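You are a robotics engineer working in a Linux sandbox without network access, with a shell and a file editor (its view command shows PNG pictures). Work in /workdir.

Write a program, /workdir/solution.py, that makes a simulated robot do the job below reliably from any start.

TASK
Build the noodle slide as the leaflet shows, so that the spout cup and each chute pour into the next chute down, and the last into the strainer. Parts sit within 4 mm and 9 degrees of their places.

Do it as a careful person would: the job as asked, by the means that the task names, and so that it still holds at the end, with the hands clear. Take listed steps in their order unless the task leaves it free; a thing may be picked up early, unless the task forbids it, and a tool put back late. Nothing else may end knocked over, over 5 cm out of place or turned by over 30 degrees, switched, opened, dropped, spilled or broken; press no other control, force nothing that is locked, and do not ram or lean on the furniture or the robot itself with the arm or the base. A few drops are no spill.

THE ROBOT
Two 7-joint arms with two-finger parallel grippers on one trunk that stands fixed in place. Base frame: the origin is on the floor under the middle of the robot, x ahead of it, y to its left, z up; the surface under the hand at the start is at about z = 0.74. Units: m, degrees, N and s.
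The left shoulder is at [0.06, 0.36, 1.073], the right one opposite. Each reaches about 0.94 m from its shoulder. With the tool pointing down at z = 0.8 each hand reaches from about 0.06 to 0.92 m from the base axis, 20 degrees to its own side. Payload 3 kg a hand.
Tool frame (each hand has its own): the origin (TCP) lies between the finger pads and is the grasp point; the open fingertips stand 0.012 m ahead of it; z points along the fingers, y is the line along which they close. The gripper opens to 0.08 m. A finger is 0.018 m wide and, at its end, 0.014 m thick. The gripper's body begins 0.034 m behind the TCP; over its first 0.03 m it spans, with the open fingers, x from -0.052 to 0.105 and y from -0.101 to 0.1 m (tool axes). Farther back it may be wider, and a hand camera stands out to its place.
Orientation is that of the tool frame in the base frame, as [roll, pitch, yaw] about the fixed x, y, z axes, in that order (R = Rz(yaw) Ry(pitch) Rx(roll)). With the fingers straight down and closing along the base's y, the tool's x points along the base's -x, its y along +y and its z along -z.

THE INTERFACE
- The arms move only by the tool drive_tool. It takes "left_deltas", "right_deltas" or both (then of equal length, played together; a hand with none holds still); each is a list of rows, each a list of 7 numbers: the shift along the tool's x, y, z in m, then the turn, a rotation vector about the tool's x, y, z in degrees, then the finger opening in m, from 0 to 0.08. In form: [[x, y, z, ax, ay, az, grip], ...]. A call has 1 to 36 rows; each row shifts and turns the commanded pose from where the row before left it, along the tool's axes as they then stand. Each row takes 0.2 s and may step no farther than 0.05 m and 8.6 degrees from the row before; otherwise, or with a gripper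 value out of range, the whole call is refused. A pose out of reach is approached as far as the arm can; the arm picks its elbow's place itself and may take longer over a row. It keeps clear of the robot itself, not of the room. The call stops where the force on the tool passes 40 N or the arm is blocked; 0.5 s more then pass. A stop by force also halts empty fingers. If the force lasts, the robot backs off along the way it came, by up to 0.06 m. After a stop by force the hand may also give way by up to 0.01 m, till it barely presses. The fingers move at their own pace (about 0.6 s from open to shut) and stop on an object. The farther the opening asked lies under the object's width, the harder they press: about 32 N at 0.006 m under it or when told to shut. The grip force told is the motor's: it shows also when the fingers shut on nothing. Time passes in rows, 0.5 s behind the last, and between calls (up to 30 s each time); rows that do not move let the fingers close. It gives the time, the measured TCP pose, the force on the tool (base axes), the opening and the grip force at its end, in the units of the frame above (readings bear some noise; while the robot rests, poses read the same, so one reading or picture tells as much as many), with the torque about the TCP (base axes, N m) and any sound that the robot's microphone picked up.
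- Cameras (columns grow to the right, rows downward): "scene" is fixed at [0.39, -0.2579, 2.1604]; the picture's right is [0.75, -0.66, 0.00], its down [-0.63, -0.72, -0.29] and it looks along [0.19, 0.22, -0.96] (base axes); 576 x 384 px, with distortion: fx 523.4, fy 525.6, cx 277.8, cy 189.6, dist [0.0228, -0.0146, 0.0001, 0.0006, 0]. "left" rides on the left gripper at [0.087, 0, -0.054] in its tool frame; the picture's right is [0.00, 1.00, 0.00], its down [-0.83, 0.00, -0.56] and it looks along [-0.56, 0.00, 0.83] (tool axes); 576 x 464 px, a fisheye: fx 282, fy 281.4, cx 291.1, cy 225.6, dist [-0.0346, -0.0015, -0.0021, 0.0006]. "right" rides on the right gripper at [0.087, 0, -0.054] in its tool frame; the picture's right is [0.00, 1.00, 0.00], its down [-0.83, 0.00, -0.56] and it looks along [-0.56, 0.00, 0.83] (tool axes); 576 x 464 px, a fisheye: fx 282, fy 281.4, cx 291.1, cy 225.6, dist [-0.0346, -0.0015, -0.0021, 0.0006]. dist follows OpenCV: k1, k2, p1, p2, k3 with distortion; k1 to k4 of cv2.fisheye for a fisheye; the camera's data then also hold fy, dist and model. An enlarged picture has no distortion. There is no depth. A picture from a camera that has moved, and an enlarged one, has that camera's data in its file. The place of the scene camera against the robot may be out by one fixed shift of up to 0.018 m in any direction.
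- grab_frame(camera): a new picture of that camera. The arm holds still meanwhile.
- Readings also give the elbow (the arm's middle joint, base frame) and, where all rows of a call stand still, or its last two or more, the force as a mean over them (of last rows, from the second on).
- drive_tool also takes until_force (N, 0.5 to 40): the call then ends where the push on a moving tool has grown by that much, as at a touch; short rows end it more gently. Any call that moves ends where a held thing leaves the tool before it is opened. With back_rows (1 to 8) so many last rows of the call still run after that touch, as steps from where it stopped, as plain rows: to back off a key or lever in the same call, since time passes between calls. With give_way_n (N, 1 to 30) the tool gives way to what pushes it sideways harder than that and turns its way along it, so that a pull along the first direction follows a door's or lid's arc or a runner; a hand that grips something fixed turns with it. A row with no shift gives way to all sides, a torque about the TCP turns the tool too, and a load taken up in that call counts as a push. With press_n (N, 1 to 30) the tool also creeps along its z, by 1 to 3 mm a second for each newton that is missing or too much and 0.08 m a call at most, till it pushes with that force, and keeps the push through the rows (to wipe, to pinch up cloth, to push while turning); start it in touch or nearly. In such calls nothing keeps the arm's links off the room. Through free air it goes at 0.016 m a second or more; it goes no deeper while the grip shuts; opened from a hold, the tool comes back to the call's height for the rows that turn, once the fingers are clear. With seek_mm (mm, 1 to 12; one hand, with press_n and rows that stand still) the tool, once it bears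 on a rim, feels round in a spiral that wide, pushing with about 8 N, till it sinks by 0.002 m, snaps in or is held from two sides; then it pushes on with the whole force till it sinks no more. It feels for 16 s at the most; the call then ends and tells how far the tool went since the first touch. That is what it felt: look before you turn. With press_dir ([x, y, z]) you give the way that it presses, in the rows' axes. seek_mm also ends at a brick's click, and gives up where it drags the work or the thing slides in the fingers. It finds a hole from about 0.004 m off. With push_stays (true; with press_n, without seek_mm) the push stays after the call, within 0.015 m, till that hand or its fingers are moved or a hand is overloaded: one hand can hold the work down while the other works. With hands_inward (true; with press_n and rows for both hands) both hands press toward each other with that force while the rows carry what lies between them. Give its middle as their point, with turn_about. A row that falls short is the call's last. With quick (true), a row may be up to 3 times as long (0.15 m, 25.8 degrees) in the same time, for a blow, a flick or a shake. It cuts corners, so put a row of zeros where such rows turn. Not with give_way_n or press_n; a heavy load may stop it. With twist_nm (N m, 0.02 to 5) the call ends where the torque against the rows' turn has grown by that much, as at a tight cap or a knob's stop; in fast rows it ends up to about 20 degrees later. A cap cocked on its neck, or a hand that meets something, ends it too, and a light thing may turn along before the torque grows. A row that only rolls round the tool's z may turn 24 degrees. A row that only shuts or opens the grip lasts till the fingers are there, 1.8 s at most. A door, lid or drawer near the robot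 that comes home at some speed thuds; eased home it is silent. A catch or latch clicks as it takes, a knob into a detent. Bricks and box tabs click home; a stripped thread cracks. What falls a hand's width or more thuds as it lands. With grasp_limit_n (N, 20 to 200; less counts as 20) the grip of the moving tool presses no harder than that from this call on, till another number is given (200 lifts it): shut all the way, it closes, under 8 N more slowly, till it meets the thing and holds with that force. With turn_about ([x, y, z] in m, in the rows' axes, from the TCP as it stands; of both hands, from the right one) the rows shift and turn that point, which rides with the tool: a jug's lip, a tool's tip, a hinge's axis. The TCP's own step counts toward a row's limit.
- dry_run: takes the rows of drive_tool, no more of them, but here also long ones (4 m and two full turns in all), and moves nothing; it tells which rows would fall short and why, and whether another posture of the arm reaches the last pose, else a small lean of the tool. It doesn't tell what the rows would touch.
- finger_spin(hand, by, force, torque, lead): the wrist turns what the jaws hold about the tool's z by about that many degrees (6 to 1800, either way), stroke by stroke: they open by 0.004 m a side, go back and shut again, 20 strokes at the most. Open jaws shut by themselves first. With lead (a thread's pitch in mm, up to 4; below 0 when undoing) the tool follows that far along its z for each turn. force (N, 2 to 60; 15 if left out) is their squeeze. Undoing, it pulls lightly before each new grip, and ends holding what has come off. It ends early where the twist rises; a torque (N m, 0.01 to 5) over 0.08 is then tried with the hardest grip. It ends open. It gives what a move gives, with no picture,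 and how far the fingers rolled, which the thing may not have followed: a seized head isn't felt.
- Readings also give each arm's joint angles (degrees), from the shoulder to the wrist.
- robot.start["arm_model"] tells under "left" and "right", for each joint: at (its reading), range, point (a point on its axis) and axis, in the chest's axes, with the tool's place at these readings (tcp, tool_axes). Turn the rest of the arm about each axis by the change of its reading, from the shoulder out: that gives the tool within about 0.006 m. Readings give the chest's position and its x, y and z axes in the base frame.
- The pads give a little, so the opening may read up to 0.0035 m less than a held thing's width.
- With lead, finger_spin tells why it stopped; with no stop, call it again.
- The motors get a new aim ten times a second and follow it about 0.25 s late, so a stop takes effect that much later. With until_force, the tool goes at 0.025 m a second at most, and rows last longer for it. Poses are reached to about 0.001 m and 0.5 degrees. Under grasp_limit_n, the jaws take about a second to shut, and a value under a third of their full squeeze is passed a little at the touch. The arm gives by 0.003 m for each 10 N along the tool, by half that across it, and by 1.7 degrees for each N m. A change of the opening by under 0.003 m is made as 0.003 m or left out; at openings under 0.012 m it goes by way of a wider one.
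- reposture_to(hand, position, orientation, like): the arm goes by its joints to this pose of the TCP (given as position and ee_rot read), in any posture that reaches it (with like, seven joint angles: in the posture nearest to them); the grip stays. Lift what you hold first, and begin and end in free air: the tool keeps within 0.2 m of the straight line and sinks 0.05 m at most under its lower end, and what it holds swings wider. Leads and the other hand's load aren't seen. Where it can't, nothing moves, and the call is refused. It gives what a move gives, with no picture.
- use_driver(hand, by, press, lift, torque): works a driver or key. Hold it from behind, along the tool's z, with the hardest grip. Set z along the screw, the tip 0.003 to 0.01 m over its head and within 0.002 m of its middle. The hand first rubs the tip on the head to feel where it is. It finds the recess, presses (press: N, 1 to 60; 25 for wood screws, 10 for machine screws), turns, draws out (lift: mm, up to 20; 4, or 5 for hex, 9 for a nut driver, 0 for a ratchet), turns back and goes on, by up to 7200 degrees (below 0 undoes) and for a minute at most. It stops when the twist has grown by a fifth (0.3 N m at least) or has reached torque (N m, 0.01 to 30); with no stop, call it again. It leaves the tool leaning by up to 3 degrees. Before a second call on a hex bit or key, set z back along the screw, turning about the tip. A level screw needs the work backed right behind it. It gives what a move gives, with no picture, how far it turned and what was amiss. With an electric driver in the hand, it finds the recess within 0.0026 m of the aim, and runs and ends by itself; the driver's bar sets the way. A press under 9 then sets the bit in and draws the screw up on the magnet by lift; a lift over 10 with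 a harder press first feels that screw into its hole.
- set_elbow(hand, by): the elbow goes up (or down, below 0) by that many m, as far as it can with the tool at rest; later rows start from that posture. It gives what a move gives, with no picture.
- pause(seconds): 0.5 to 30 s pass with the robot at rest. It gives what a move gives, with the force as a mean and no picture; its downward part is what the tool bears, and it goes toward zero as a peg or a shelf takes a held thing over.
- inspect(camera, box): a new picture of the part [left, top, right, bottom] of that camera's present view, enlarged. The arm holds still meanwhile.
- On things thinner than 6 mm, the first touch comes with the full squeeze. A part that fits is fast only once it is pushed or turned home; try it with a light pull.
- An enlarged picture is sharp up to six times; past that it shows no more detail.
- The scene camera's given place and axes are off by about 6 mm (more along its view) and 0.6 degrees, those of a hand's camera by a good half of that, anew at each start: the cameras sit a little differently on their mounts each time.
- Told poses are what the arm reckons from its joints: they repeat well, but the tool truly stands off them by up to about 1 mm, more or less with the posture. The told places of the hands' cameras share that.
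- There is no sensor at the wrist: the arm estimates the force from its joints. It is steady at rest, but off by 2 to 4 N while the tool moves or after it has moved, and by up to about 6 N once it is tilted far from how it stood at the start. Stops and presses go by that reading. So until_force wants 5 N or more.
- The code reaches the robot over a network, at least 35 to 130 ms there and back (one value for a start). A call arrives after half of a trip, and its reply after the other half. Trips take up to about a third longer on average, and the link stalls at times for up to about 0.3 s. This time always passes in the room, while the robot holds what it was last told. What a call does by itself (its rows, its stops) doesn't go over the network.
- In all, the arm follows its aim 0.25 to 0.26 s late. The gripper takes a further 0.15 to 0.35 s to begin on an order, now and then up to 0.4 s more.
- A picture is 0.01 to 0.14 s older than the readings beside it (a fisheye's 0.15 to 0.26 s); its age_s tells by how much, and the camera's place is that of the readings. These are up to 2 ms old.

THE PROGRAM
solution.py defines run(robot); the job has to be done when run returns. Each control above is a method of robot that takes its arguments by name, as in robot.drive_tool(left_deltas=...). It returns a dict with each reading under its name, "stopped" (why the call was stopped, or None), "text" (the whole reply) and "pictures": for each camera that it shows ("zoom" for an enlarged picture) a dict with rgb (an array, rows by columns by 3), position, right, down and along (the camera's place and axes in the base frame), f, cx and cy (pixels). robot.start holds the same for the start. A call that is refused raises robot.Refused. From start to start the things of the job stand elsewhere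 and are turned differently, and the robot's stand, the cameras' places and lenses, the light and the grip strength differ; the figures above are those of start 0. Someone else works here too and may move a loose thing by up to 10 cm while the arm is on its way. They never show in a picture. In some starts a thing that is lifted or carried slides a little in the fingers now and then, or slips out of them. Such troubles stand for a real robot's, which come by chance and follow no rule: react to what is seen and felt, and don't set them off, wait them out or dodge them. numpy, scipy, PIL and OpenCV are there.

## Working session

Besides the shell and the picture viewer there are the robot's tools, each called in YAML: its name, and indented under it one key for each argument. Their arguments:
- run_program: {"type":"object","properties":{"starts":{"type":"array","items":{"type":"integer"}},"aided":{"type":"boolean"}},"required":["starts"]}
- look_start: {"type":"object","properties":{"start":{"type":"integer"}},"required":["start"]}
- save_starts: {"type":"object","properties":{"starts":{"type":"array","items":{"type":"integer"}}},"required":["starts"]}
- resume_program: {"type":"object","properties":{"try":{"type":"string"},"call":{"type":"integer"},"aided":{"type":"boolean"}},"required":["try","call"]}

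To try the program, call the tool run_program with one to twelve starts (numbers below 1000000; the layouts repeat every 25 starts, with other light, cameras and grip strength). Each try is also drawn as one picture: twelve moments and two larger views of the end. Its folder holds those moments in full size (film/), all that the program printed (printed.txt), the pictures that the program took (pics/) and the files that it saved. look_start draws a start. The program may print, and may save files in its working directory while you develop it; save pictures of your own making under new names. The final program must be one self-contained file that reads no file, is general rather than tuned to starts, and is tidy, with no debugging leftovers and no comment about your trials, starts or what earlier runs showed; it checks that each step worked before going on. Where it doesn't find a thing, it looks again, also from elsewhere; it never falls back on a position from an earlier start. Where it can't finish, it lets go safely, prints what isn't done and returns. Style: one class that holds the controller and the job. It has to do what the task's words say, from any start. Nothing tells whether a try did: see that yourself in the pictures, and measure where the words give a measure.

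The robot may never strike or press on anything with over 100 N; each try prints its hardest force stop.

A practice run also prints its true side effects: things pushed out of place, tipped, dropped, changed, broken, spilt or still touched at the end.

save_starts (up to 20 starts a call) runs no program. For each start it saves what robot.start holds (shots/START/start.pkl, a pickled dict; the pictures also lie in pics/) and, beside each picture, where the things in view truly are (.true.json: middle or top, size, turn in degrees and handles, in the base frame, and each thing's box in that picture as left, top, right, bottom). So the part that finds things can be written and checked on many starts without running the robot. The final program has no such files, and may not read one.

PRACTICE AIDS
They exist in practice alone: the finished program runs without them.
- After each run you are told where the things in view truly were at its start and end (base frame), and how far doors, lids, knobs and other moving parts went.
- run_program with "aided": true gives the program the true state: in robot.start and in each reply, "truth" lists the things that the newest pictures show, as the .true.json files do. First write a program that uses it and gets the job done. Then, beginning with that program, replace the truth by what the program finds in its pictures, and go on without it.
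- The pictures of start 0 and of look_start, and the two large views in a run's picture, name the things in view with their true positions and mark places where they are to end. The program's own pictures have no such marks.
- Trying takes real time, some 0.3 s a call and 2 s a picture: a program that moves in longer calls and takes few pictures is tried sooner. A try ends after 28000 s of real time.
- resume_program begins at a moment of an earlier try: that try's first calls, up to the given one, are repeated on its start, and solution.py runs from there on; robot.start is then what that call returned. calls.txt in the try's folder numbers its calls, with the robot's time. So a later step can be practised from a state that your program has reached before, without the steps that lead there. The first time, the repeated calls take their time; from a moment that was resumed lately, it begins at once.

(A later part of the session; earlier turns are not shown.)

```bash
cd /workdir && wc -l src/*.py && cat src/00_head.py src/10_geometry.py src/20_kit.py
```

```text
   26 src/00_head.py
  249 src/10_geometry.py
  130 src/20_kit.py
  170 src/30_arm.py
  373 src/40_vision.py
  689 src/50_job.py
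 1637 total
"""Builds the noodle slide with two arms, in the order of its leaflet.

Every thing is a model made of a few solids. The hand cameras find each model by its colours
and measure it by its edges; the same solids keep the hands clear of whatever stands about.
Lengths are in m and angles in degrees, except in the models, which are given in mm.
"""
from functools import lru_cache, partial
from itertools import islice
from types import SimpleNamespace as Record

import cv2
import numpy as np
from scipy.optimize import least_squares
from scipy.spatial.transform import Rotation

MM = 0.001
UP = np.array([0.0, 0.0, 1.0])
HANDS = ("right", "left")
OTHER, SIDE = {"right": "left", "left": "right"}, {"right": -1, "left": 1}
TABLE_HEIGHT = 0.74
TRAY_FLOOR = 4 * MM
WIDE_OPEN = 0.08
HOVER = 50 * MM
AZIMUTH_STEP = 15


# ---------------------------------------------------------------- poses

def pose(place=(0, 0, 0), turn=(0, 0, 0)):
    """4 x 4 poses from places and rotation vectors in degrees; either may be a stack."""
    place, turn = np.broadcast_arrays(np.array(place, float), np.array(turn, float))
    out = np.tile(np.eye(4), place.shape[:-1] + (1, 1))
    matrices = Rotation.from_rotvec(np.radians(turn).reshape(-1, 3)).as_matrix()
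    out[..., :3, :3] = matrices.reshape(place.shape + (3,))
    out[..., :3, 3] = place
    return out


def upright(place=(0, 0, 0), yaw=0.0):
    return pose(place, np.multiply.outer(yaw, UP))


def pointing(place=(0, 0, 0), yaw=0.0, tilt=0.0):
    """A tool pose: fingers down, then leaned away from the camera's side, then turned."""
    return upright(place, yaw) @ pose(turn=np.multiply.outer(180.0 - np.array(tilt), [0, 1, 0]))


def raised(at, height):
    return pose(np.multiply.outer(height, UP)) @ at


def nudged(at, steps):
    """The pose after steps of a shift and a turn each, in its own axes."""
    return at @ pose(steps[..., :3], steps[..., 3:])


def inverse(at):
    return np.linalg.inv(at)


def apply(at, points):
    return np.asarray(points, float) @ at[..., :3, :3].swapaxes(-1, -2) + at[..., None, :3, 3]


def place_of(at):
    return at[..., :3, 3]


def yaw_of(at):
    return np.degrees(np.arctan2(at[..., 1, 0], at[..., 0, 0]))


def heading_of(tool):
    return np.degrees(np.arctan2(-tool[0, 1], tool[1, 1]))


def lean_of(at):
    return np.degrees(np.arccos(np.clip(at[..., 2, 2], -1, 1)))


def has_fallen(at):
    return lean_of(at) > 8


def turn_of(at):
    return np.degrees(Rotation.from_matrix(at[..., :3, :3]).as_rotvec())


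def step_between(first, second):
    """The step that nudges the first pose to the second."""
    way = inverse(first) @ second
    return np.concatenate([place_of(way), turn_of(way)], -1)


def is_near(first, second):
    step = step_between(first, second)
    return length(step[:3]) < 7 * MM and length(step[3:]) < 7


def wrap(angle, period=360.0):
    return (angle + period / 2) % period - period / 2


def length(vectors):
    return np.sqrt(np.sum(np.square(vectors), axis=-1))


def unit(vectors):
    return vectors / (length(vectors)[..., None] + 1e-12)


def dot(first, second):
    return np.sum(first * second, axis=-1)


def spread_evenly(weights, count):
    """Indices of so many items, each drawn by its weight."""
    total = np.cumsum(weights)
    return np.searchsorted(total, (np.arange(count) + 0.5) / count * total[-1])


# ---------------------------------------------------------------- solids

def solid(outline, colour=None, place=(0, 0, 0), turn=(0, 0, 0), form="round", core=(0, 0), drawn=True):
    """A body swept round its z axis from an outline of (radius, height) pairs, all in mm.

    The colour is one name, or one for each side of the outline. The form is "round",
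    "half" (only y <= 0 is there) or "square". A core stretches the body by that much to
    both sides along x and y. The edges of a drawn body are sharp enough to measure by.
    """
    outline, core = np.array(outline, float) * MM, np.array(core, float) * MM
    reach = core + outline[:, 0].max()
    return Record(
        outline=outline, form=form, core=core, drawn=drawn, pose=pose(np.array(place) * MM, turn),
        colours=colour if isinstance(colour, tuple) else (colour,) * len(outline),
        low=np.array([-reach[0], -reach[1], outline[:, 1].min()]),
        high=np.array([reach[0], 0.0 if form == "half" else reach[1], outline[:, 1].max()]))


def block(low, high, colour=None, turn=(0, 0, 0)):
    """A box between two corners in mm, turned about its middle."""
    middle, half = np.add(high, low) / 2, np.subtract(high, low) / 2
    side = half[:2].min()
    outline = [(0, -half[2]), (side, -half[2]), (side, half[2]), (0, half[2])]
    return solid(outline, colour, middle, turn, "square", half[:2] - side)


def sides(outline):
    return zip(outline, np.roll(outline, -1, 0))


def ring(body, radius, height, spacing):
    """Evenly spaced points and their tangents on one ring of a solid."""
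    if body.form == "half":
        angle = np.linspace(-np.pi, 0, 33)
        line = radius * np.stack([np.cos(angle), np.sin(angle)], 1)
    elif body.form == "square" or radius <= 0:
        line = np.array([(1, 1), (-1, 1), (-1, -1), (1, -1), (1, 1)]) * (body.core + radius)
    else:
        angle = (np.arange(65) + 0.5) * np.pi / 32
        circle = np.stack([np.cos(angle), np.sin(angle)], 1)
        line = radius * circle + np.sign(circle) * body.core
    return along_line(np.column_stack([line, np.full(len(line), height)]), spacing)


def along_line(line, spacing):
    pieces = np.diff(line, axis=0)
    ends = np.cumsum(length(pieces))
    count = int(ends[-1] / spacing + 0.5)
    way = (np.arange(count) + 0.5) * ends[-1] / max(count, 1)
    piece = np.searchsorted(ends, way)
    tangents = unit(pieces)[piece]
    return line[piece + 1] - tangents * (ends[piece] - way)[:, None], tangents


def surface(solids, spacing):
    """Points on the solids, with their normals and colours."""
    points, normals, colours = [], [], []
    for body in solids:
        outline = body.outline.copy()
        outline[outline[:, 0] == 0, 0] = -body.core.min()
        for (first, second), colour in zip(sides(outline), body.colours):
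            rows = int(np.ceil(length(second - first) / spacing))
            out, up = unit(second - first)[::-1] * [1, -1]
            for share in (np.arange(rows) + 0.5) / rows:
                on, tangents = ring(body, *(first + share * (second - first)), spacing)
                points.append(apply(body.pose, on))
                normals.append((out * np.cross(tangents, UP) + up * UP) @ body.pose[:3, :3].T)
                colours += [colour or ""] * len(on)
    return np.concatenate(points), np.concatenate(normals), np.array(colours)


def upright_lines(body, first, second, eye):
    """The lines between two rings that show as edges: corners, cut lips and silhouettes."""
    angles, stretch = [], 1.0
    if body.form == "square" and first[0] and second[0]:
        angles, stretch = list(np.radians([45, 135, 225, 315])), 2 ** 0.5
    elif body.form == "half" and (first[0] or second[0]):
        angles = [0.0, np.pi]
    if body.form != "square" and first[0] and second[0] and second[1] > first[1] and not body.core.any():
        radius = first[0] + (second[0] - first[0]) * (eye[2] - first[1]) / (second[1] - first[1])
        if abs(radius) < length(eye[:2]):
            grazing = np.arctan2(eye[1], eye[0]) + np.array([-1, 1]) * np.arccos(radius / length(eye[:2]))
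            angles += [angle for angle in grazing if body.form == "round" or np.sin(angle) < 0]
    ways = [stretch * np.array([np.cos(angle), np.sin(angle)]) for angle in angles]
    return [np.array([[*(way * radius + np.sign(way) * body.core), height] for radius, height in (first, second)])
            for way in ways]


def edges(solids, eye, spacing):
    """Points and tangents on the drawn solids' edges, as seen from the eye."""
    points, tangents = [], []
    for body in solids:
        seen_from = apply(inverse(body.pose), eye)[0]
        for first, second in sides(body.outline) if body.drawn else ():
            pieces = [ring(body, *first, spacing)] if first[0] else []
            pieces += [along_line(line, spacing) for line in upright_lines(body, first, second, seen_from)]
            points += [apply(body.pose, on) for on, _ in pieces]
            tangents += [along @ body.pose[:3, :3].T for _, along in pieces]
    return np.concatenate(points), np.concatenate(tangents)


def solid_distance(body, points):
    """Signed distance to a solid from points in its own frame."""
    flat = np.maximum(np.abs(points[:, :2]) - body.core, 0)
    radius = flat.max(1) if body.form == "square" else length(flat)
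    nearest, inside = np.full(len(points), np.inf), np.zeros(len(points), bool)
    closed = np.where((body.outline == 0) & [True, False], -1.0, body.outline)
    for (r0, z0), (r1, z1) in sides(closed):
        dr, dz, wr, wz = r1 - r0, z1 - z0, radius - r0, points[:, 2] - z0
        share = np.clip((wr * dr + wz * dz) / (dr * dr + dz * dz), 0, 1)
        nearest = np.minimum(nearest, (wr - share * dr) ** 2 + (wz - share * dz) ** 2)
        if dz:
            inside ^= ((wz < 0) != (wz < dz)) & (wr < wz * dr / dz)
    distance = np.sqrt(nearest) * np.where(inside, -1, 1)
    return np.maximum(distance, points[:, 1]) if body.form == "half" else distance


def placed(solids, at):
    """The solids, each with the pose that takes base points into its own frame."""
    return [(body, inverse(at @ body.pose)) for body in solids]


def touches(balls, bodies):
    """Whether any of the balls (x, y, z, radius) cuts one of the placed solids."""
    low, high = (balls[:, :3] - balls[:, 3:]).min(0), (balls[:, :3] + balls[:, 3:]).max(0)
    for body, into in bodies:
        middle = (np.add(body.low, body.high) / 2 - place_of(into)) @ into[:3, :3]
        half = (body.high - body.low) / 2 @ np.abs(into[:3, :3])
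        if (middle + half < low).any() or (middle - half > high).any():
            continue
        near = balls[(np.abs(balls[:, :3] - middle) < half + balls[:, 3:]).all(1)]
        if len(near) and (solid_distance(body, apply(into, near[:, :3])) < near[:, 3]).any():
            return True
    return False


def hidden(points, eye, bodies):
    """Which points the placed solids hide from the eye."""
    out = np.zeros(len(points), bool)
    rays, distance = unit(eye - points), length(eye - points)
    for body, into in bodies:
        start, ray = apply(into, points), rays @ into[:3, :3].T + 1e-9
        to_low, to_high = (body.low - start) / ray, (body.high - start) / ray
        enter = np.maximum(np.minimum(to_low, to_high).max(1), 1.0 * MM)
        leave = np.minimum(np.maximum(to_low, to_high).min(1), distance)
        cut = np.flatnonzero((leave > enter) & ~out)
        if len(cut):
            chord = (leave - enter)[cut]
            steps = np.linspace(0, 1, int(np.clip(chord.max() / (1.5 * MM), 3, 40)))
            along = enter[cut, None] + chord[:, None] * steps
            samples = start[cut, None] + along[..., None] * ray[cut, None]
            depth = solid_distance(body, samples.reshape(-1, 3)).reshape(along.shape)
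            out[cut] = depth.min(1) < -0.3 * MM
    return out


# ---------------------------------------------------------------- the kit

WIGGLE = (0, 4, -4, 0)


def cylinder(radius, low, high, colour=None, **more):
    return solid([(0, low), (radius, low), (radius, high), (0, high)], colour, **more)


def peg(place, colour):
    return solid([(0, 0), (6.1, 0), (6.1, 12), (4.4, 15), (0, 15)], colour, place, form="square")


def gutter(outline, height, slope):
    """A half pipe of bamboo that falls along +x."""
    colours = tuple("green" if side == 1 else "cream" for side in range(len(outline)))
    lying = pose(turn=(0, slope, 0)) @ pose(turn=(0, 0, 90)) @ pose(turn=(90, 0, 0))
    return solid(outline, colours, (0, 0, height), turn_of(lying), "half")


def tray(size, colour):
    outline = [(0, 0), (12, 0), (12, 14), (9, 14), (9, 4), (0, 4)]
    return [solid(outline, colour, core=np.array(size) / 2 - 12)]


def hold(tips, width, period=AZIMUTH_STEP, cost=0.0, along=0, short=0, tilts=range(-50, 51, 10)):
    """How fingers take a part, in mm and degrees.

    Their tips are at this height and so far along its x, or stop short of there. They close along y, or periods on.
    """
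    return Record(tips=np.array([along, 0, tips]) * MM, width=width * MM, period=period, cost=cost, short=short * MM,
                  tilts=tilts)


def kind(solids, period, twists=(0,), depth=0.0, marked=False, holds=(), falls=(), fallen_holds=()):
    """A kind of thing.

    It looks the same again after a turn by its period (0: any turn); of a marked kind only the last solid shows
    the turn. It sinks into its seat by its depth, at one of its twists. It topples by one of its falls.
    """
    return Record(solids=solids, period=period, twists=twists, depth=depth, marked=marked, holds=holds, falls=falls,
                  fallen_holds=fallen_holds or holds)


def pillar(height):
    solids = [cylinder(13.05, 0.4, height, "green"), peg((0, 0, height), "cream")]
    across = (-90, -75, -60, -45, 45, 60, 75, 90)
    return kind(solids, period=90, twists=WIGGLE, depth=15 * MM, marked=True, falls=[(0, 90, 0)],
                holds=[hold(height + 2, 12, 90), hold(height - 19, 26, cost=2)],
                fallen_holds=[hold(share * height - 14, 26, 5, short / 2, short=short, tilts=across)
                              for share in (0.6, 0.9) for short in (6, 13)])


PEGS = {"pump": (-110.15, 3.95), "shortest pillar": (38.0, -75.0), "short pillar": (89.9, 8.05),
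        "tall pillar": (4.9, 65.95), "tallest pillar": (-105.1, 65.85)}
PILLARS = {"shortest pillar": 35, "short pillar": 84, "tall pillar": 133, "tallest pillar": 170}
STRAINER_RING = (-58.05, -64.1)
DISH_RINGS = ((-38.05, 11.9), (26.0, -4.05))
BASIN_HALF, BASIN_WALL = np.array([150.0, 110.0]), 3

BASIN = [
    solid([(0, 0), (15, 0), (15, 32), (12, 32), (12, 6), (0, 6)], "navy", core=BASIN_HALF - 15, drawn=False),
    solid([(24.5, 6.5), (28.4, 6.5), (28.7, 12.4), (25.6, 12.4)], "white", (*STRAINER_RING, 0)),
    *(solid([(0, 6.2), (15.8, 6.2), (15.2, 12.4), (0, 12.4)], "white", (*spot, 0)) for spot in PEGS.values()),
    *(peg((*spot, 12.4), "white") for spot in PEGS.values()),
    *(solid([(17.2, 24.3), (20.7, 24.3), (21, 30.5), (17.9, 30.5)], "white", (*spot, 0)) for spot in DISH_RINGS),
    *(cylinder(20.7, 6, 24.3, "navy", place=(*spot, 0), drawn=False) for spot in DISH_RINGS)]
CHUTE = [
    gutter([(0, -75), (22.9, -75), (22.9, 75.3), (19.9, 75.3), (19.9, -71.8), (0, -71.8)], 43, 8),
    cylinder(15.2, 0, 19, "green", drawn=False)]
SPOUT_CUP = [
    solid([(0, 0.3), (16.8, 0.3), (16.8, 17.6), (26.8, 17.6), (27, 62.4), (23.8, 62.4), (24, 24.3), (0, 24.3)], "green"),
    gutter([(6.6, 27), (8, 27), (8, 52.8), (6.6, 52.8)], 41.1, 7)]
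STRAINER = [solid([(0, 0.5), (22.7, 0.5), (23.7, 9.7), (31.1, 40.4), (28.3, 40.4), (21, 4.3), (0, 4.3)], "yellow")]
DISH = [solid([(0, 0), (15.2, 0), (16.2, 8.1), (22.1, 26), (19.3, 26), (13.5, 4), (0, 4)], "red")]
PUMP = [solid([(0, 0.4), (22, 0.4), (22.3, 46.3), (22.4, 51.4), (0, 51.4)], "white"), cylinder(6.9, 51.4, 54.9, "red")]
LID = [solid([(0, 0), (23, 0), (23, 7.1), (27.9, 7.1), (27.9, 11), (0, 11)], "cream"),
       solid([(0, 11), (6.6, 11), (7.7, 24.1), (0, 24.1)], "green")]
OPEN_PADS = [block((-9.2, 40.3, -5.5), (9.2, 49.1, 9.2), "dark"), block((-9.2, -49.1, -5.5), (9.2, -40.3, 9.2), "dark")]

KINDS = {
    "open pads": kind(OPEN_PADS, period=180),
    "basin": kind(BASIN, period=360),
    "blue tray": kind(tray((300, 220), "blue"), period=180),
    "cream tray": kind(tray((230, 300), "cream"), period=180),
    "leaflet": kind([block((-2, -210, -8), (2, 210, 274), "paper", (0, 20, 0))], period=360),
    **{name: pillar(height) for name, height in PILLARS.items()},
    "chute": kind(CHUTE, period=360, twists=WIGGLE, depth=15 * MM, falls=[(0, -26, 0), (20, -25, 0), (-20, -25, 0)],
                  holds=[hold(30 - 0.14 * along, 46, 180, abs(along) / 15, along) for along in range(-45, 46, 15)]),
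    "spout cup": kind(SPOUT_CUP, period=360, twists=WIGGLE, depth=15 * MM, marked=True,
                      holds=[hold(44, 54), hold(40, 54, cost=4, short=8)]),
    "strainer": kind(STRAINER, period=0, depth=6 * MM, holds=[hold(28, 62)]),
    "dish": kind(DISH, period=0, depth=6 * MM, holds=[hold(14, 43)]),
    "pump": kind(PUMP, period=0, twists=range(0, 91, 5), depth=15 * MM,
                 holds=[hold(28, 44.5), hold(28, 44.5, cost=4, short=8)]),
    "lid": kind(LID, period=0, depth=7 * MM, holds=[hold(12.7, 15)]),
}


def seat(spot, height, yaw=0.0):
    return upright(np.array([*spot, height]) * MM, yaw)


def on_pillar(name, yaw, above=0.0):
    return seat(PEGS[name], 12 + PILLARS[name] + above, yaw)


# The leaflet's steps: which kind of part goes where, in the basin's frame.
STEPS = [
    ("pump", seat(PEGS["pump"], 12)),
    ("strainer", seat(STRAINER_RING, 6)),
    ("dish", seat(DISH_RINGS[0], 24)),
    ("dish", seat(DISH_RINGS[1], 24)),
    ("shortest pillar", seat(PEGS["shortest pillar"], 12)),
    ("chute", on_pillar("shortest pillar", 180)),
    ("short pillar", seat(PEGS["short pillar"], 12)),
    ("chute", on_pillar("short pillar", -90)),
    ("tall pillar", seat(PEGS["tall pillar"], 12)),
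    ("chute", on_pillar("tall pillar", 0)),
    ("tallest pillar", seat(PEGS["tallest pillar"], 12)),
    ("spout cup", on_pillar("tallest pillar", 0)),
    ("lid", on_pillar("tallest pillar", 0, above=55.2)),
]
# The table stands in a corner: a wall runs along its left side, beyond the cream tray.
WALL = [block((-300, 0, 0), (1400, 100, 2000))]
WALL_BEYOND_TRAY, NEAREST_WALL = 0.31, 0.53
TRAY_FROM_EDGE = 0.015
TABLE = placed([block((450, -1000, -60), (1400, 1000, 0))], upright(TABLE_HEIGHT * UP))
```

```bash
cd /workdir && sed -n 1,420p src/50_job.py
```

```text
# ---------------------------------------------------------------- the job

DETOUR_EFFORT = 5.0
LIKE_ENOUGH = 0.2
ELBOW_ROOM = 0.17
# A hand waits far enough out that its elbow stays ahead of its shoulder, and can't swing out against the wall.
PARKING, BEYOND_TRAY = (0.68, 0.37, 1.12), 0.15
# Poses of the left hand as (x, y, z, yaw, tilt); the right hand's are their mirror images.
LOOKOUTS = ((0.62, 0.36, 1.02, -50, 5), (0.56, 0.2, 1.04, 0, 0), (0.6, 0.02, 1.0, 55, 10))
TABLE_SPOTS = [(0.72, 0.0), (0.72, -0.33), (0.72, 0.33)]


class NoodleSlide:
    """The controller and the job. Whatever doesn't work raises RuntimeError, and is taken up anew.

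    Each thing has a pose, which is None while it is missing, and once it is built in, a seat on the basin.
    """

    def __init__(self, robot):
        start = robot.start
        self.robot, self.reading = robot, start
        self.shoulder = {hand: np.add(start["chest position"], start["arm_model"][hand]["point"][0]) for hand in HANDS}
        self.mount = {hand: inverse(self.tool(hand)) @ camera_of(start["pictures"][hand]) for hand in HANDS}
        self.opening = dict.fromkeys(HANDS, WIDE_OPEN)
        self.white = {}
        largest_first = sorted((name for name, _ in STEPS), key=lambda name: -model(name).size)
        self.things = [Record(name=name, pose=None, seat=None, last_seen=None, alarms=0, shifts=0)
                       for name in ["basin", "blue tray", "cream tray", "leaflet", *largest_first]]
        self.basin, self.leaflet = self.things[0], self.things[3]
        self.trays, self.parts = self.things[1:3], self.things[4:]
        self.held = None
        self.slide_in_doubt = False
        self.setbacks, self.chance = 0, np.random.default_rng(0)

    # ------------------------------------------------------------ what stands where

    def known(self, things, but=()):
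        return [thing for thing in things if thing.pose is not None and not any(thing is other for other in but)]

    def solids(self, but=()):
        """The solids of all things that are known and in no hand."""
        things = self.known(self.things, [*but, self.held and self.held.part])
        return [body for thing in things for body in placed(KINDS[thing.name].solids, thing.pose)]

    def obstacles(self, hand, but=()):
        """All that a hand has to keep clear of, while the other one is parked."""
        wall = max([NEAREST_WALL] + [tray.pose[1, 3] + WALL_BEYOND_TRAY for tray in self.known(self.trays)])
        parked = self.parking(OTHER[hand])
        bodies = TABLE + placed(WALL, pose((0, wall, 0))) + placed(PARKED_ARM, pose(place_of(parked)))
        if self.held and self.held.hand != hand:
            bodies += placed(KINDS[self.held.part.name].solids, parked @ inverse(self.held.grip.tool))
        return self.solids(but) + bodies

    def parking(self, hand):
        x, y, z = PARKING
        y = max([y] + [SIDE[hand] * tray.pose[1, 3] + BEYOND_TRAY for tray in self.known(self.trays)])
        return pointing((x, SIDE[hand] * y, z))

    def built(self):
        """The parts that are built in, highest first."""
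        return sorted((part for part in self.parts if part.seat is not None), key=lambda part: -part.seat[2, 3])

    def top_of_tower(self, seat):
        """The highest part that is built over the same peg or ring as the seat, if there is one."""
        return next((part for part in self.built() if np.allclose(part.seat[:2, 3], seat[:2, 3])), None)

    def open_steps(self):
        return [(name, seat) for name, seat in STEPS
                if not any(np.allclose(place_of(part.seat), place_of(seat)) for part in self.built())]

    def note_basin(self, at):
        """Notes where the basin stands, and with it all that is built on it."""
        self.basin.pose = upright((*place_of(at)[:2], TABLE_HEIGHT), yaw_of(at))
        for part in self.built():
            part.pose = self.basin.pose @ part.seat

    @staticmethod
    def note_missing(thing):
        thing.last_seen, thing.pose, thing.seat = thing.pose, None, None

    @staticmethod
    def is_over(vessel, spots):
        return (abs(apply(inverse(vessel.pose), spots))[:, :2] < KINDS[vessel.name].solids[0].high[:2]).all(1)

    def floor_under(self, spots):
        """The height at which a part would stand on each spot."""
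        heights = np.full(len(spots), TABLE_HEIGHT)
        for thing in self.known([self.basin, *self.trays]):
            heights[self.is_over(thing, spots)] += KINDS[thing.name].solids[0].outline[-1, 1]
        return heights

    # ------------------------------------------------------------ moving

    def tool(self, hand):
        at = pose(self.reading[hand + "_position"])
        at[:3, :3] = Rotation.from_euler("xyz", self.reading[hand + "_ee_rot"], degrees=True).as_matrix()
        return at

    def gap(self, hand):
        return self.reading[hand + "_gripper_width"]

    def command(self, control, **arguments):
        """Gives the robot one order, and follows the held part by the readings."""
        try:
            self.reading = control(**arguments)
        except self.robot.Refused as refusal:
            raise RuntimeError(f"the robot refused: {refusal}") from refusal
        if self.held:
            hand, part, grip = self.held.hand, self.held.part, self.held.grip
            part.pose = self.tool(hand) @ inverse(grip.tool)
            if self.gap(hand) < grip.width - 6 * MM or "left the tool" in (self.reading["stopped"] or ""):
                self.note_missing(part)
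                self.let_go(hand, grip.opening)
                raise RuntimeError(f"the {part.name} slipped out of the fingers")

    def drive(self, hand, poses=(), opening=None, rest=0, **options):
        """Sets the fingers, leads the tool through the poses and lets it rest. Tells why it stopped, if it did."""
        track = [self.tool(hand)]
        if opening is not None:
            self.opening[hand] = float(min(opening, WIDE_OPEN))
            track.append(track[0])
        for index, at in enumerate(poses):
            track += [*track[-1:] * (index > 0), *glide(self.shoulder[hand], track[-1], at)]
        track = np.array(track + track[-1:] * rest)
        rows = np.column_stack([step_between(track[:-1], track[1:]), np.full(len(track) - 1, self.opening[hand])])
        for first in range(0, len(rows), 36):
            self.command(self.robot.drive_tool, **{hand + "_deltas": rows[first:first + 36].tolist()}, **options)
            if self.reading["stopped"]:
                break
        return self.reading["stopped"]

    def move(self, hand, *poses, opening=None, rest=2):
        """Drives through free air and makes sure that the tool gets there."""
        for _ in range(2):
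            stopped = self.drive(hand, poses, opening, rest)
            if stopped:
                self.rise(hand)
                raise RuntimeError(f"the {hand} hand was stopped: {stopped}")
            poses, opening = poses[-1:], None
            miss = step_between(self.tool(hand), poses[0])
            if length(miss[:3]) < 5 * MM and length(miss[3:]) < 2:
                return
        raise RuntimeError(f"the {hand} hand fell short")

    def rise(self, hand):
        """Frees a hand that may be hemmed in."""
        if self.tool(hand)[2, 3] < PARKING[2]:
            self.drive(hand, [raised(self.tool(hand), HOVER)], until_force=8)

    def raise_elbow(self, hand):
        """Keeps the forearm where the planning takes it to be."""
        if length(self.reading[hand + "_elbow"] - posture(self.shoulder[hand], self.tool(hand)).elbow) > 0.045:
            self.command(self.robot.set_elbow, hand=hand, by=0.1)

    def way_to(self, hand, goal):
        """Corners of a free way for the tool, if there is one; at need it leads by the parking place."""
        holding = self.held and self.held.hand == hand
        balls = laden(self.held.part.name, self.held.grip) if holding else hand_balls(self.opening[hand])
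        way, parking = partial(route, self.shoulder[hand], balls=balls, bodies=self.obstacles(hand)), self.parking(hand)
        direct = way(self.tool(hand), goal)
        legs = [direct] if direct else [way(self.tool(hand), parking), way(parking, goal)]
        return all(legs) and sum(legs, [])

    def go(self, hand, goal):
        corners = self.way_to(hand, goal)
        if not corners:
            self.rise(hand)
            raise RuntimeError(f"the {hand} hand has no free way")
        self.move(hand, *corners)

    def park(self, hand):
        if not is_near(self.tool(hand), self.parking(hand)):
            self.go(hand, self.parking(hand))

    # ------------------------------------------------------------ finding

    def look(self, hand):
        """A view from the hand's camera, less the hand itself."""
        picture, tool = self.robot.grab_frame(camera=hand)["pictures"][hand], self.tool(hand)
        rgb, lens, slopes = picture["rgb"], lens_of(picture), gradients(picture["rgb"])
        view = Record(hand=hand, tool=tool, camera=tool @ self.mount[hand], lens=lens, spread={}, gradients=slopes,
                      colours=colour_maps(rgb, self.white.setdefault(hand, white_of(rgb))), edges=edge_maps(*slopes),
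                      free=lens_circle(lens, rgb.shape[:2]))
        return without(view, moved(hand_balls(self.gap(hand)), tool))

    def past_load(self, view):
        """The view less what the held part covers."""
        return without(view, moved(outline_balls(self.held.part.name), self.held.part.pose)) if self.held else view

    def whims(self, *shape):
        """Extra efforts by chance, so that what has failed is next tried in another way."""
        return self.chance.uniform(0, min(self.setbacks, 4), shape)

    def look_about(self, spot, count, hands=HANDS):
        """Views of a spot from above and from different sides."""
        tools = pointing((0, 0, 0), np.arange(0, 360, 15)[:, None], np.array([-25, -10, 5, 20])).reshape(-1, 4, 4)
        cameras = tools @ CAMERA
        sights = cameras[:, :3, 2]
        tools[:, :3, 3] = spot + sights * ((0.22 + cameras[:, 2, 3]) / sights[:, 2])[:, None] - place_of(cameras)
        efforts = np.array([strain(posture(self.shoulder[hand], tools).joints) for hand in hands])
        solids = self.solids()
        efforts += [hidden(spot[None] + 0.03 * UP, eye, solids)[0] * 5 for eye in place_of(tools @ CAMERA)]
        efforts += 4 * ramp(tools[:, 0, 3], 0.6, 0.5) + self.whims(*efforts.shape)
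        efforts += [[6 * bool(self.held and self.held.hand == hand)] for hand in hands]
        views = []
        while len(views) < count and np.isfinite(efforts).any():
            side, index = np.unravel_index(np.argmin(efforts), efforts.shape)
            hand, efforts[side, index] = hands[side], np.inf
            self.park(OTHER[hand])
            corners = self.way_to(hand, tools[index])
            if corners:
                self.move(hand, *corners)
                views.append(self.past_load(self.look(hand)))
                efforts += 4 * ramp(dot(sights, sights[index]), 0.75, 1.0) + 0.5
                efforts[side] -= 0.5
        return views

    def find(self, thing, views):
        """Searches the views for a missing thing; one that has got lost may have fallen over. Tells if it is found."""
        name, lost = thing.name, thing.last_seen is not None and thing is not self.basin
        step = float(np.clip(model(name).size / 20, 5 * MM, 20 * MM))
        spots = np.stack(np.meshgrid(np.arange(0.48, 1.15, step), np.arange(-0.8, 0.8, step), TABLE_HEIGHT), -1)
        spots = spots.reshape(-1, 3)
        if KINDS[name].holds:
            spots[:, 2] = self.floor_under(spots)
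        carried = self.built() if thing is self.basin else []
        unexplained = views
        for part in self.known(self.parts, [*carried, self.held and self.held.part]):
            spots = spots[length(spots - place_of(part.pose)) > 0.02]
            unexplained = [without(view, moved(outline_balls(part.name), part.pose)) for view in unexplained]
        others, rests = self.solids(carried), [pose(), *(at_rest(name, fall) for fall in KINDS[name].falls if lost)]
        fits = [examine(name, at, views, others) for rest in rests for at in search(name, rest, spots, step, unexplained)]
        if lost and self.basin.pose is not None and self.is_over(self.basin, place_of(thing.last_seen))[0]:
            fits.append(best_fit(name, thing.last_seen, views[:3], others, SEATED_PLAYS))
        best = max(fits, key=lambda fit: fit.likeness * (0.9 if has_fallen(fit.pose) else 1), default=None)
        if best and best.likeness > LIKE_ENOUGH:
            thing.pose = best.pose
        return thing.pose is not None

    def look_for(self, thing):
        """Looks for a thing round where it was last seen, and then all over the table."""
        views, spots = [], [] if thing.last_seen is None else [place_of(thing.last_seen)[:2]]
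        for spot in spots + TABLE_SPOTS:
            views += self.look_about(np.array([*spot, TABLE_HEIGHT + 0.02]), 2)
            if self.find(thing, views):
                return
        raise RuntimeError(f"the {thing.name} isn't to be seen")

    def calibrate(self, views):
        """Finds how the cameras sit on their mounts: each must see its own open pads, and all the same basin."""
        def unpacked(values):
            *mounts, basin = nudged(given, values.reshape(3, 6) * [MM, MM, MM, 1, 1, 1])
            return dict(zip(HANDS, mounts)), basin

        def misfits(values):
            mounts, basin = unpacked(values)
            steps = [step_between(basin if name == "basin" else view.tool, view.tool @ mounts[view.hand] @ at)
                     for (name, view), at in zip(sightings, seen)]
            return np.concatenate([*map(np.dot, weights, steps),
                                   values / ([5, 5, 5, 0.5, 0.5, 0.5] * 2 + [50, 50, 0.5, 0.02, 0.02, 50])])

        given = np.array([*self.mount.values(), self.basin.pose])
        sightings = [("open pads", view) for view in views]
        sightings += [("basin", view) for view in views if in_sight(view, model("basin").points, given[2]).mean() > 0.6]
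        for play in ((8, 8, 6, 0.7, 0.7, 2), (3, 3, 3, 0.7, 0.7, 0.7), (3, 3, 3, 0.7, 0.7, 0.7)):
            seen, weights = [], []
            for name, view in sightings:
                expected, scatter = (self.basin.pose, 0.6 * MM) if name == "basin" else (view.tool, 0.2 * MM)
                found = measure(name, expected, [view if name == "basin" else unmasked(view)], [], play, expected)
                seen.append(inverse(view.camera) @ found.pose)
                weights.append(inverse(np.linalg.cholesky(found.doubt / 4 + np.diag([scatter] * 3 + [0.04] * 3) ** 2)))
            self.mount, basin = unpacked(least_squares(misfits, np.zeros(18), loss="soft_l1").x)
            self.note_basin(basin)
            for view in views:
                view.camera = view.tool @ self.mount[view.hand]

    def survey(self):
        """Looks over the table with both cameras, and finds what they show."""
        views = []
        for hand in HANDS:
            self.park(OTHER[hand])
            for x, y, z, yaw, tilt in LOOKOUTS:
                self.go(hand, pointing((x, SIDE[hand] * y, z), SIDE[hand] * yaw, tilt))
                views.append(self.look(hand))
            if self.basin.pose is None and not self.find(self.basin, views):
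                self.look_for(self.basin)
            views += self.look_about(place_of(self.basin.pose) + 0.02 * UP, 1, (hand,))
        self.note_basin(self.basin.pose)
        self.calibrate(views)
        for thing in self.things[1:]:
            self.find(thing, views)

    # ------------------------------------------------------------ checking

    def raise_alarm(self, part):
        """Has a part looked for that a view doesn't show; views that keep missing it are taken for poor ones."""
        part.alarms += 1
        if part.alarms < 4:
            if part.seat is None:
                self.note_missing(part)
            else:
                self.slide_in_doubt = True
            raise RuntimeError(f"the {part.name} isn't where it was")

    def watch(self, view):
        """Makes sure that no part near the hand has left its place."""
        for part in self.known(self.parts, [self.held and self.held.part]):
            if is_gone(part.name, part.pose, view, self.solids([part])):
                self.raise_alarm(part)

    def measure_basin(self, views):
        """The basin's pose as the views show it, if they show enough of it."""
        found = best_fit("basin", self.basin.pose, views, self.solids([self.basin]), BASIN_PLAYS)
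        return found.pose if found.likeness > LIKE_ENOUGH else self.basin.pose

    def check_loose(self, part, view):
        """Measures a loose part anew."""
        found = examine(part.name, part.pose, [view], self.solids([part]))
        if found.likeness < LIKE_ENOUGH / 2:
            self.raise_alarm(part)
        else:
            part.pose = found.pose if has_fallen(part.pose) else raised(found.pose, part.pose[2, 3] - found.pose[2, 3])

    def check_held(self, view):
        """Measures how the held part sits in the fingers."""
        part = self.held.part
        found = best_fit(part.name, part.pose, [view], self.solids(), HELD_PLAYS, view.tool)
        part.pose, self.held.grip.tool = found.pose, inverse(found.pose) @ view.tool

    def measure_seated(self, part, views, plays=SEATED_PLAYS):
        """A built part as the views show it: whether it shows at all, and whether it may be taken to sit right."""
        middle = upright(middle_of(part.name, part.pose))
        found = best_fit(part.name, part.pose, views, self.solids([part]), plays)
        miss = abs(step_between(middle, found.pose @ inverse(part.pose) @ middle))
        in_place = length(miss[:2]) < 5 * MM and miss[2] < 3.5 * MM and lean_of(found.pose) < 6.5
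        in_line = miss[5] < 8 or not KINDS[part.name].period
        shown = found.likeness > 0.75 * LIKE_ENOUGH
        return Record(pose=found.pose, shown=shown, sits_right=in_place and in_line if shown else found.share < 0.5)

    def check_seated(self, part, view):
        """Makes sure that a built part sits in its place."""
        if not self.measure_seated(part, [view]).sits_right:
            self.raise_alarm(part)

    def check_slide(self):
        """Looks the slide over from several sides: the top of each tower tells whether it stands right."""
        views = self.look_about(place_of(self.basin.pose) + 0.08 * UP, 3)
        if not views:
            raise RuntimeError("no hand gets to look at the slide")
        tops = [part for part in self.built() if part is self.top_of_tower(part.seat)]
        fits = [measure(thing.name, thing.pose, views, self.solids([thing]), BASIN_PLAYS[1])
                for thing in (self.basin, *tops)]
        if np.median([fit.likeness for fit in fits]) < 0.75 * LIKE_ENOUGH:
            self.note_missing(self.basin)
            if not self.find(self.basin, views):
                self.look_for(self.basin)
        self.note_basin(self.basin.pose)
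        self.note_basin(self.measure_basin(views))
        for part in tops:
            found = self.measure_seated(part, views)
            if not found.sits_right:
                found = self.measure_seated(part, self.look_about(place_of(part.pose), 2) or views)
            if not found.sits_right:
                part.last_seen, part.pose, part.seat = part.pose, found.pose if found.shown else None, None
                raise RuntimeError(f"the {part.name} doesn't sit in its place")
        self.slide_in_doubt = False

    def catch_up(self):
        """Finds all that the job needs and that is missing."""
        for thing in (self.basin, *self.trays, *self.parts):
            if thing.pose is None:
                self.look_for(thing)
        if self.slide_in_doubt:
            self.check_slide()

    # ------------------------------------------------------------ planning

    def efforts(self, places, grips, hands, twists=(0,)):
        """How hard it is for each hand to set a part down at each place by each grip, and to turn it there."""
        tools, which = np.unique([grip.tool for grip in grips], axis=0, return_inverse=True)
        stops = np.array([upright(HOVER * UP), *upright(yaw=np.unique(np.linspace(min(twists), max(twists), 3)))])
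        tools = places[:, None] @ stops[:, None, None] @ tools
        strains = np.array([strain(posture(self.shoulder[hand], tools).joints).max(0) for hand in hands])
        return strains[..., which.ravel()] + [grip.cost / 2 for grip in grips]

    def ways(self, part, start, ends, twists, surcharge=0.0):
        """Ways to bring a part from the start (None: from the hand that holds it) to one of the ends, easiest first."""
        def fits(place, turns):
            key = (hand, grip.opening, turns, np.round(place @ grip.tool + 1e-9, 4).tobytes())
            if key not in tested:
                tools = [*raised(place, np.linspace(0, HOVER, 5)), *place @ upright(yaw=turns)] @ grip.tool
                tested[key] = is_free(self.shoulder[hand], tools, hand_balls(grip.opening), MM, obstacles[hand])
            return tested[key]

        obstacles, tested, routes_left = {hand: self.obstacles(hand, [part]) for hand in HANDS}, {}, 8
        hands, grips = ((self.held.hand,), [self.held.grip]) if start is None else (HANDS, grips_at(part.name, start))
        efforts = self.efforts(ends, grips, hands, twists) + surcharge + self.whims(len(hands), 1, len(grips))
        if start is not None:
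            efforts += self.efforts(start[None], grips, hands)
        for index in np.argsort(efforts, axis=None)[:np.isfinite(efforts).sum()]:
            side, which_end, which_grip = np.unravel_index(index, efforts.shape)
            hand, end, grip = hands[side], ends[which_end], grips[which_grip]
            if routes_left and (start is None or fits(start, (0,))) and fits(end, twists):
                lifted = self.tool(hand) if start is None else raised(start @ grip.tool, HOVER)
                goal, routes_left = raised(end @ grip.tool, HOVER), routes_left - 1
                way = partial(route, self.shoulder[hand], bodies=obstacles[hand])
                corners = way(lifted, goal, laden(part.name, grip))
                if corners and (start is None or way(self.parking(hand), lifted, hand_balls(grip.opening))):
                    yield Record(part=part, hand=hand, grip=grip, end=end, corners=corners, effort=efforts.flat[index])

    def spare_places(self, part):
        """Poses on the trays in which the part would stand clear of all others."""
        balls, places = outline_balls(part.name)[::7] + [0, 0, 0, 0.02], []
        chance, others = np.random.default_rng(0), self.solids([part, *self.trays])
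        for tray in self.trays:
            spots = chance.uniform(-1, 1, (1500, 3)) * (KINDS[tray.name].solids[0].high - 0.04) * [1, 1, 0]
            tried = raised(tray.pose, TRAY_FLOOR) @ upright(spots, chance.uniform(0, 360, len(spots)))
            places += islice((at for at in tried if not touches(moved(balls, at), others)), 90)
```

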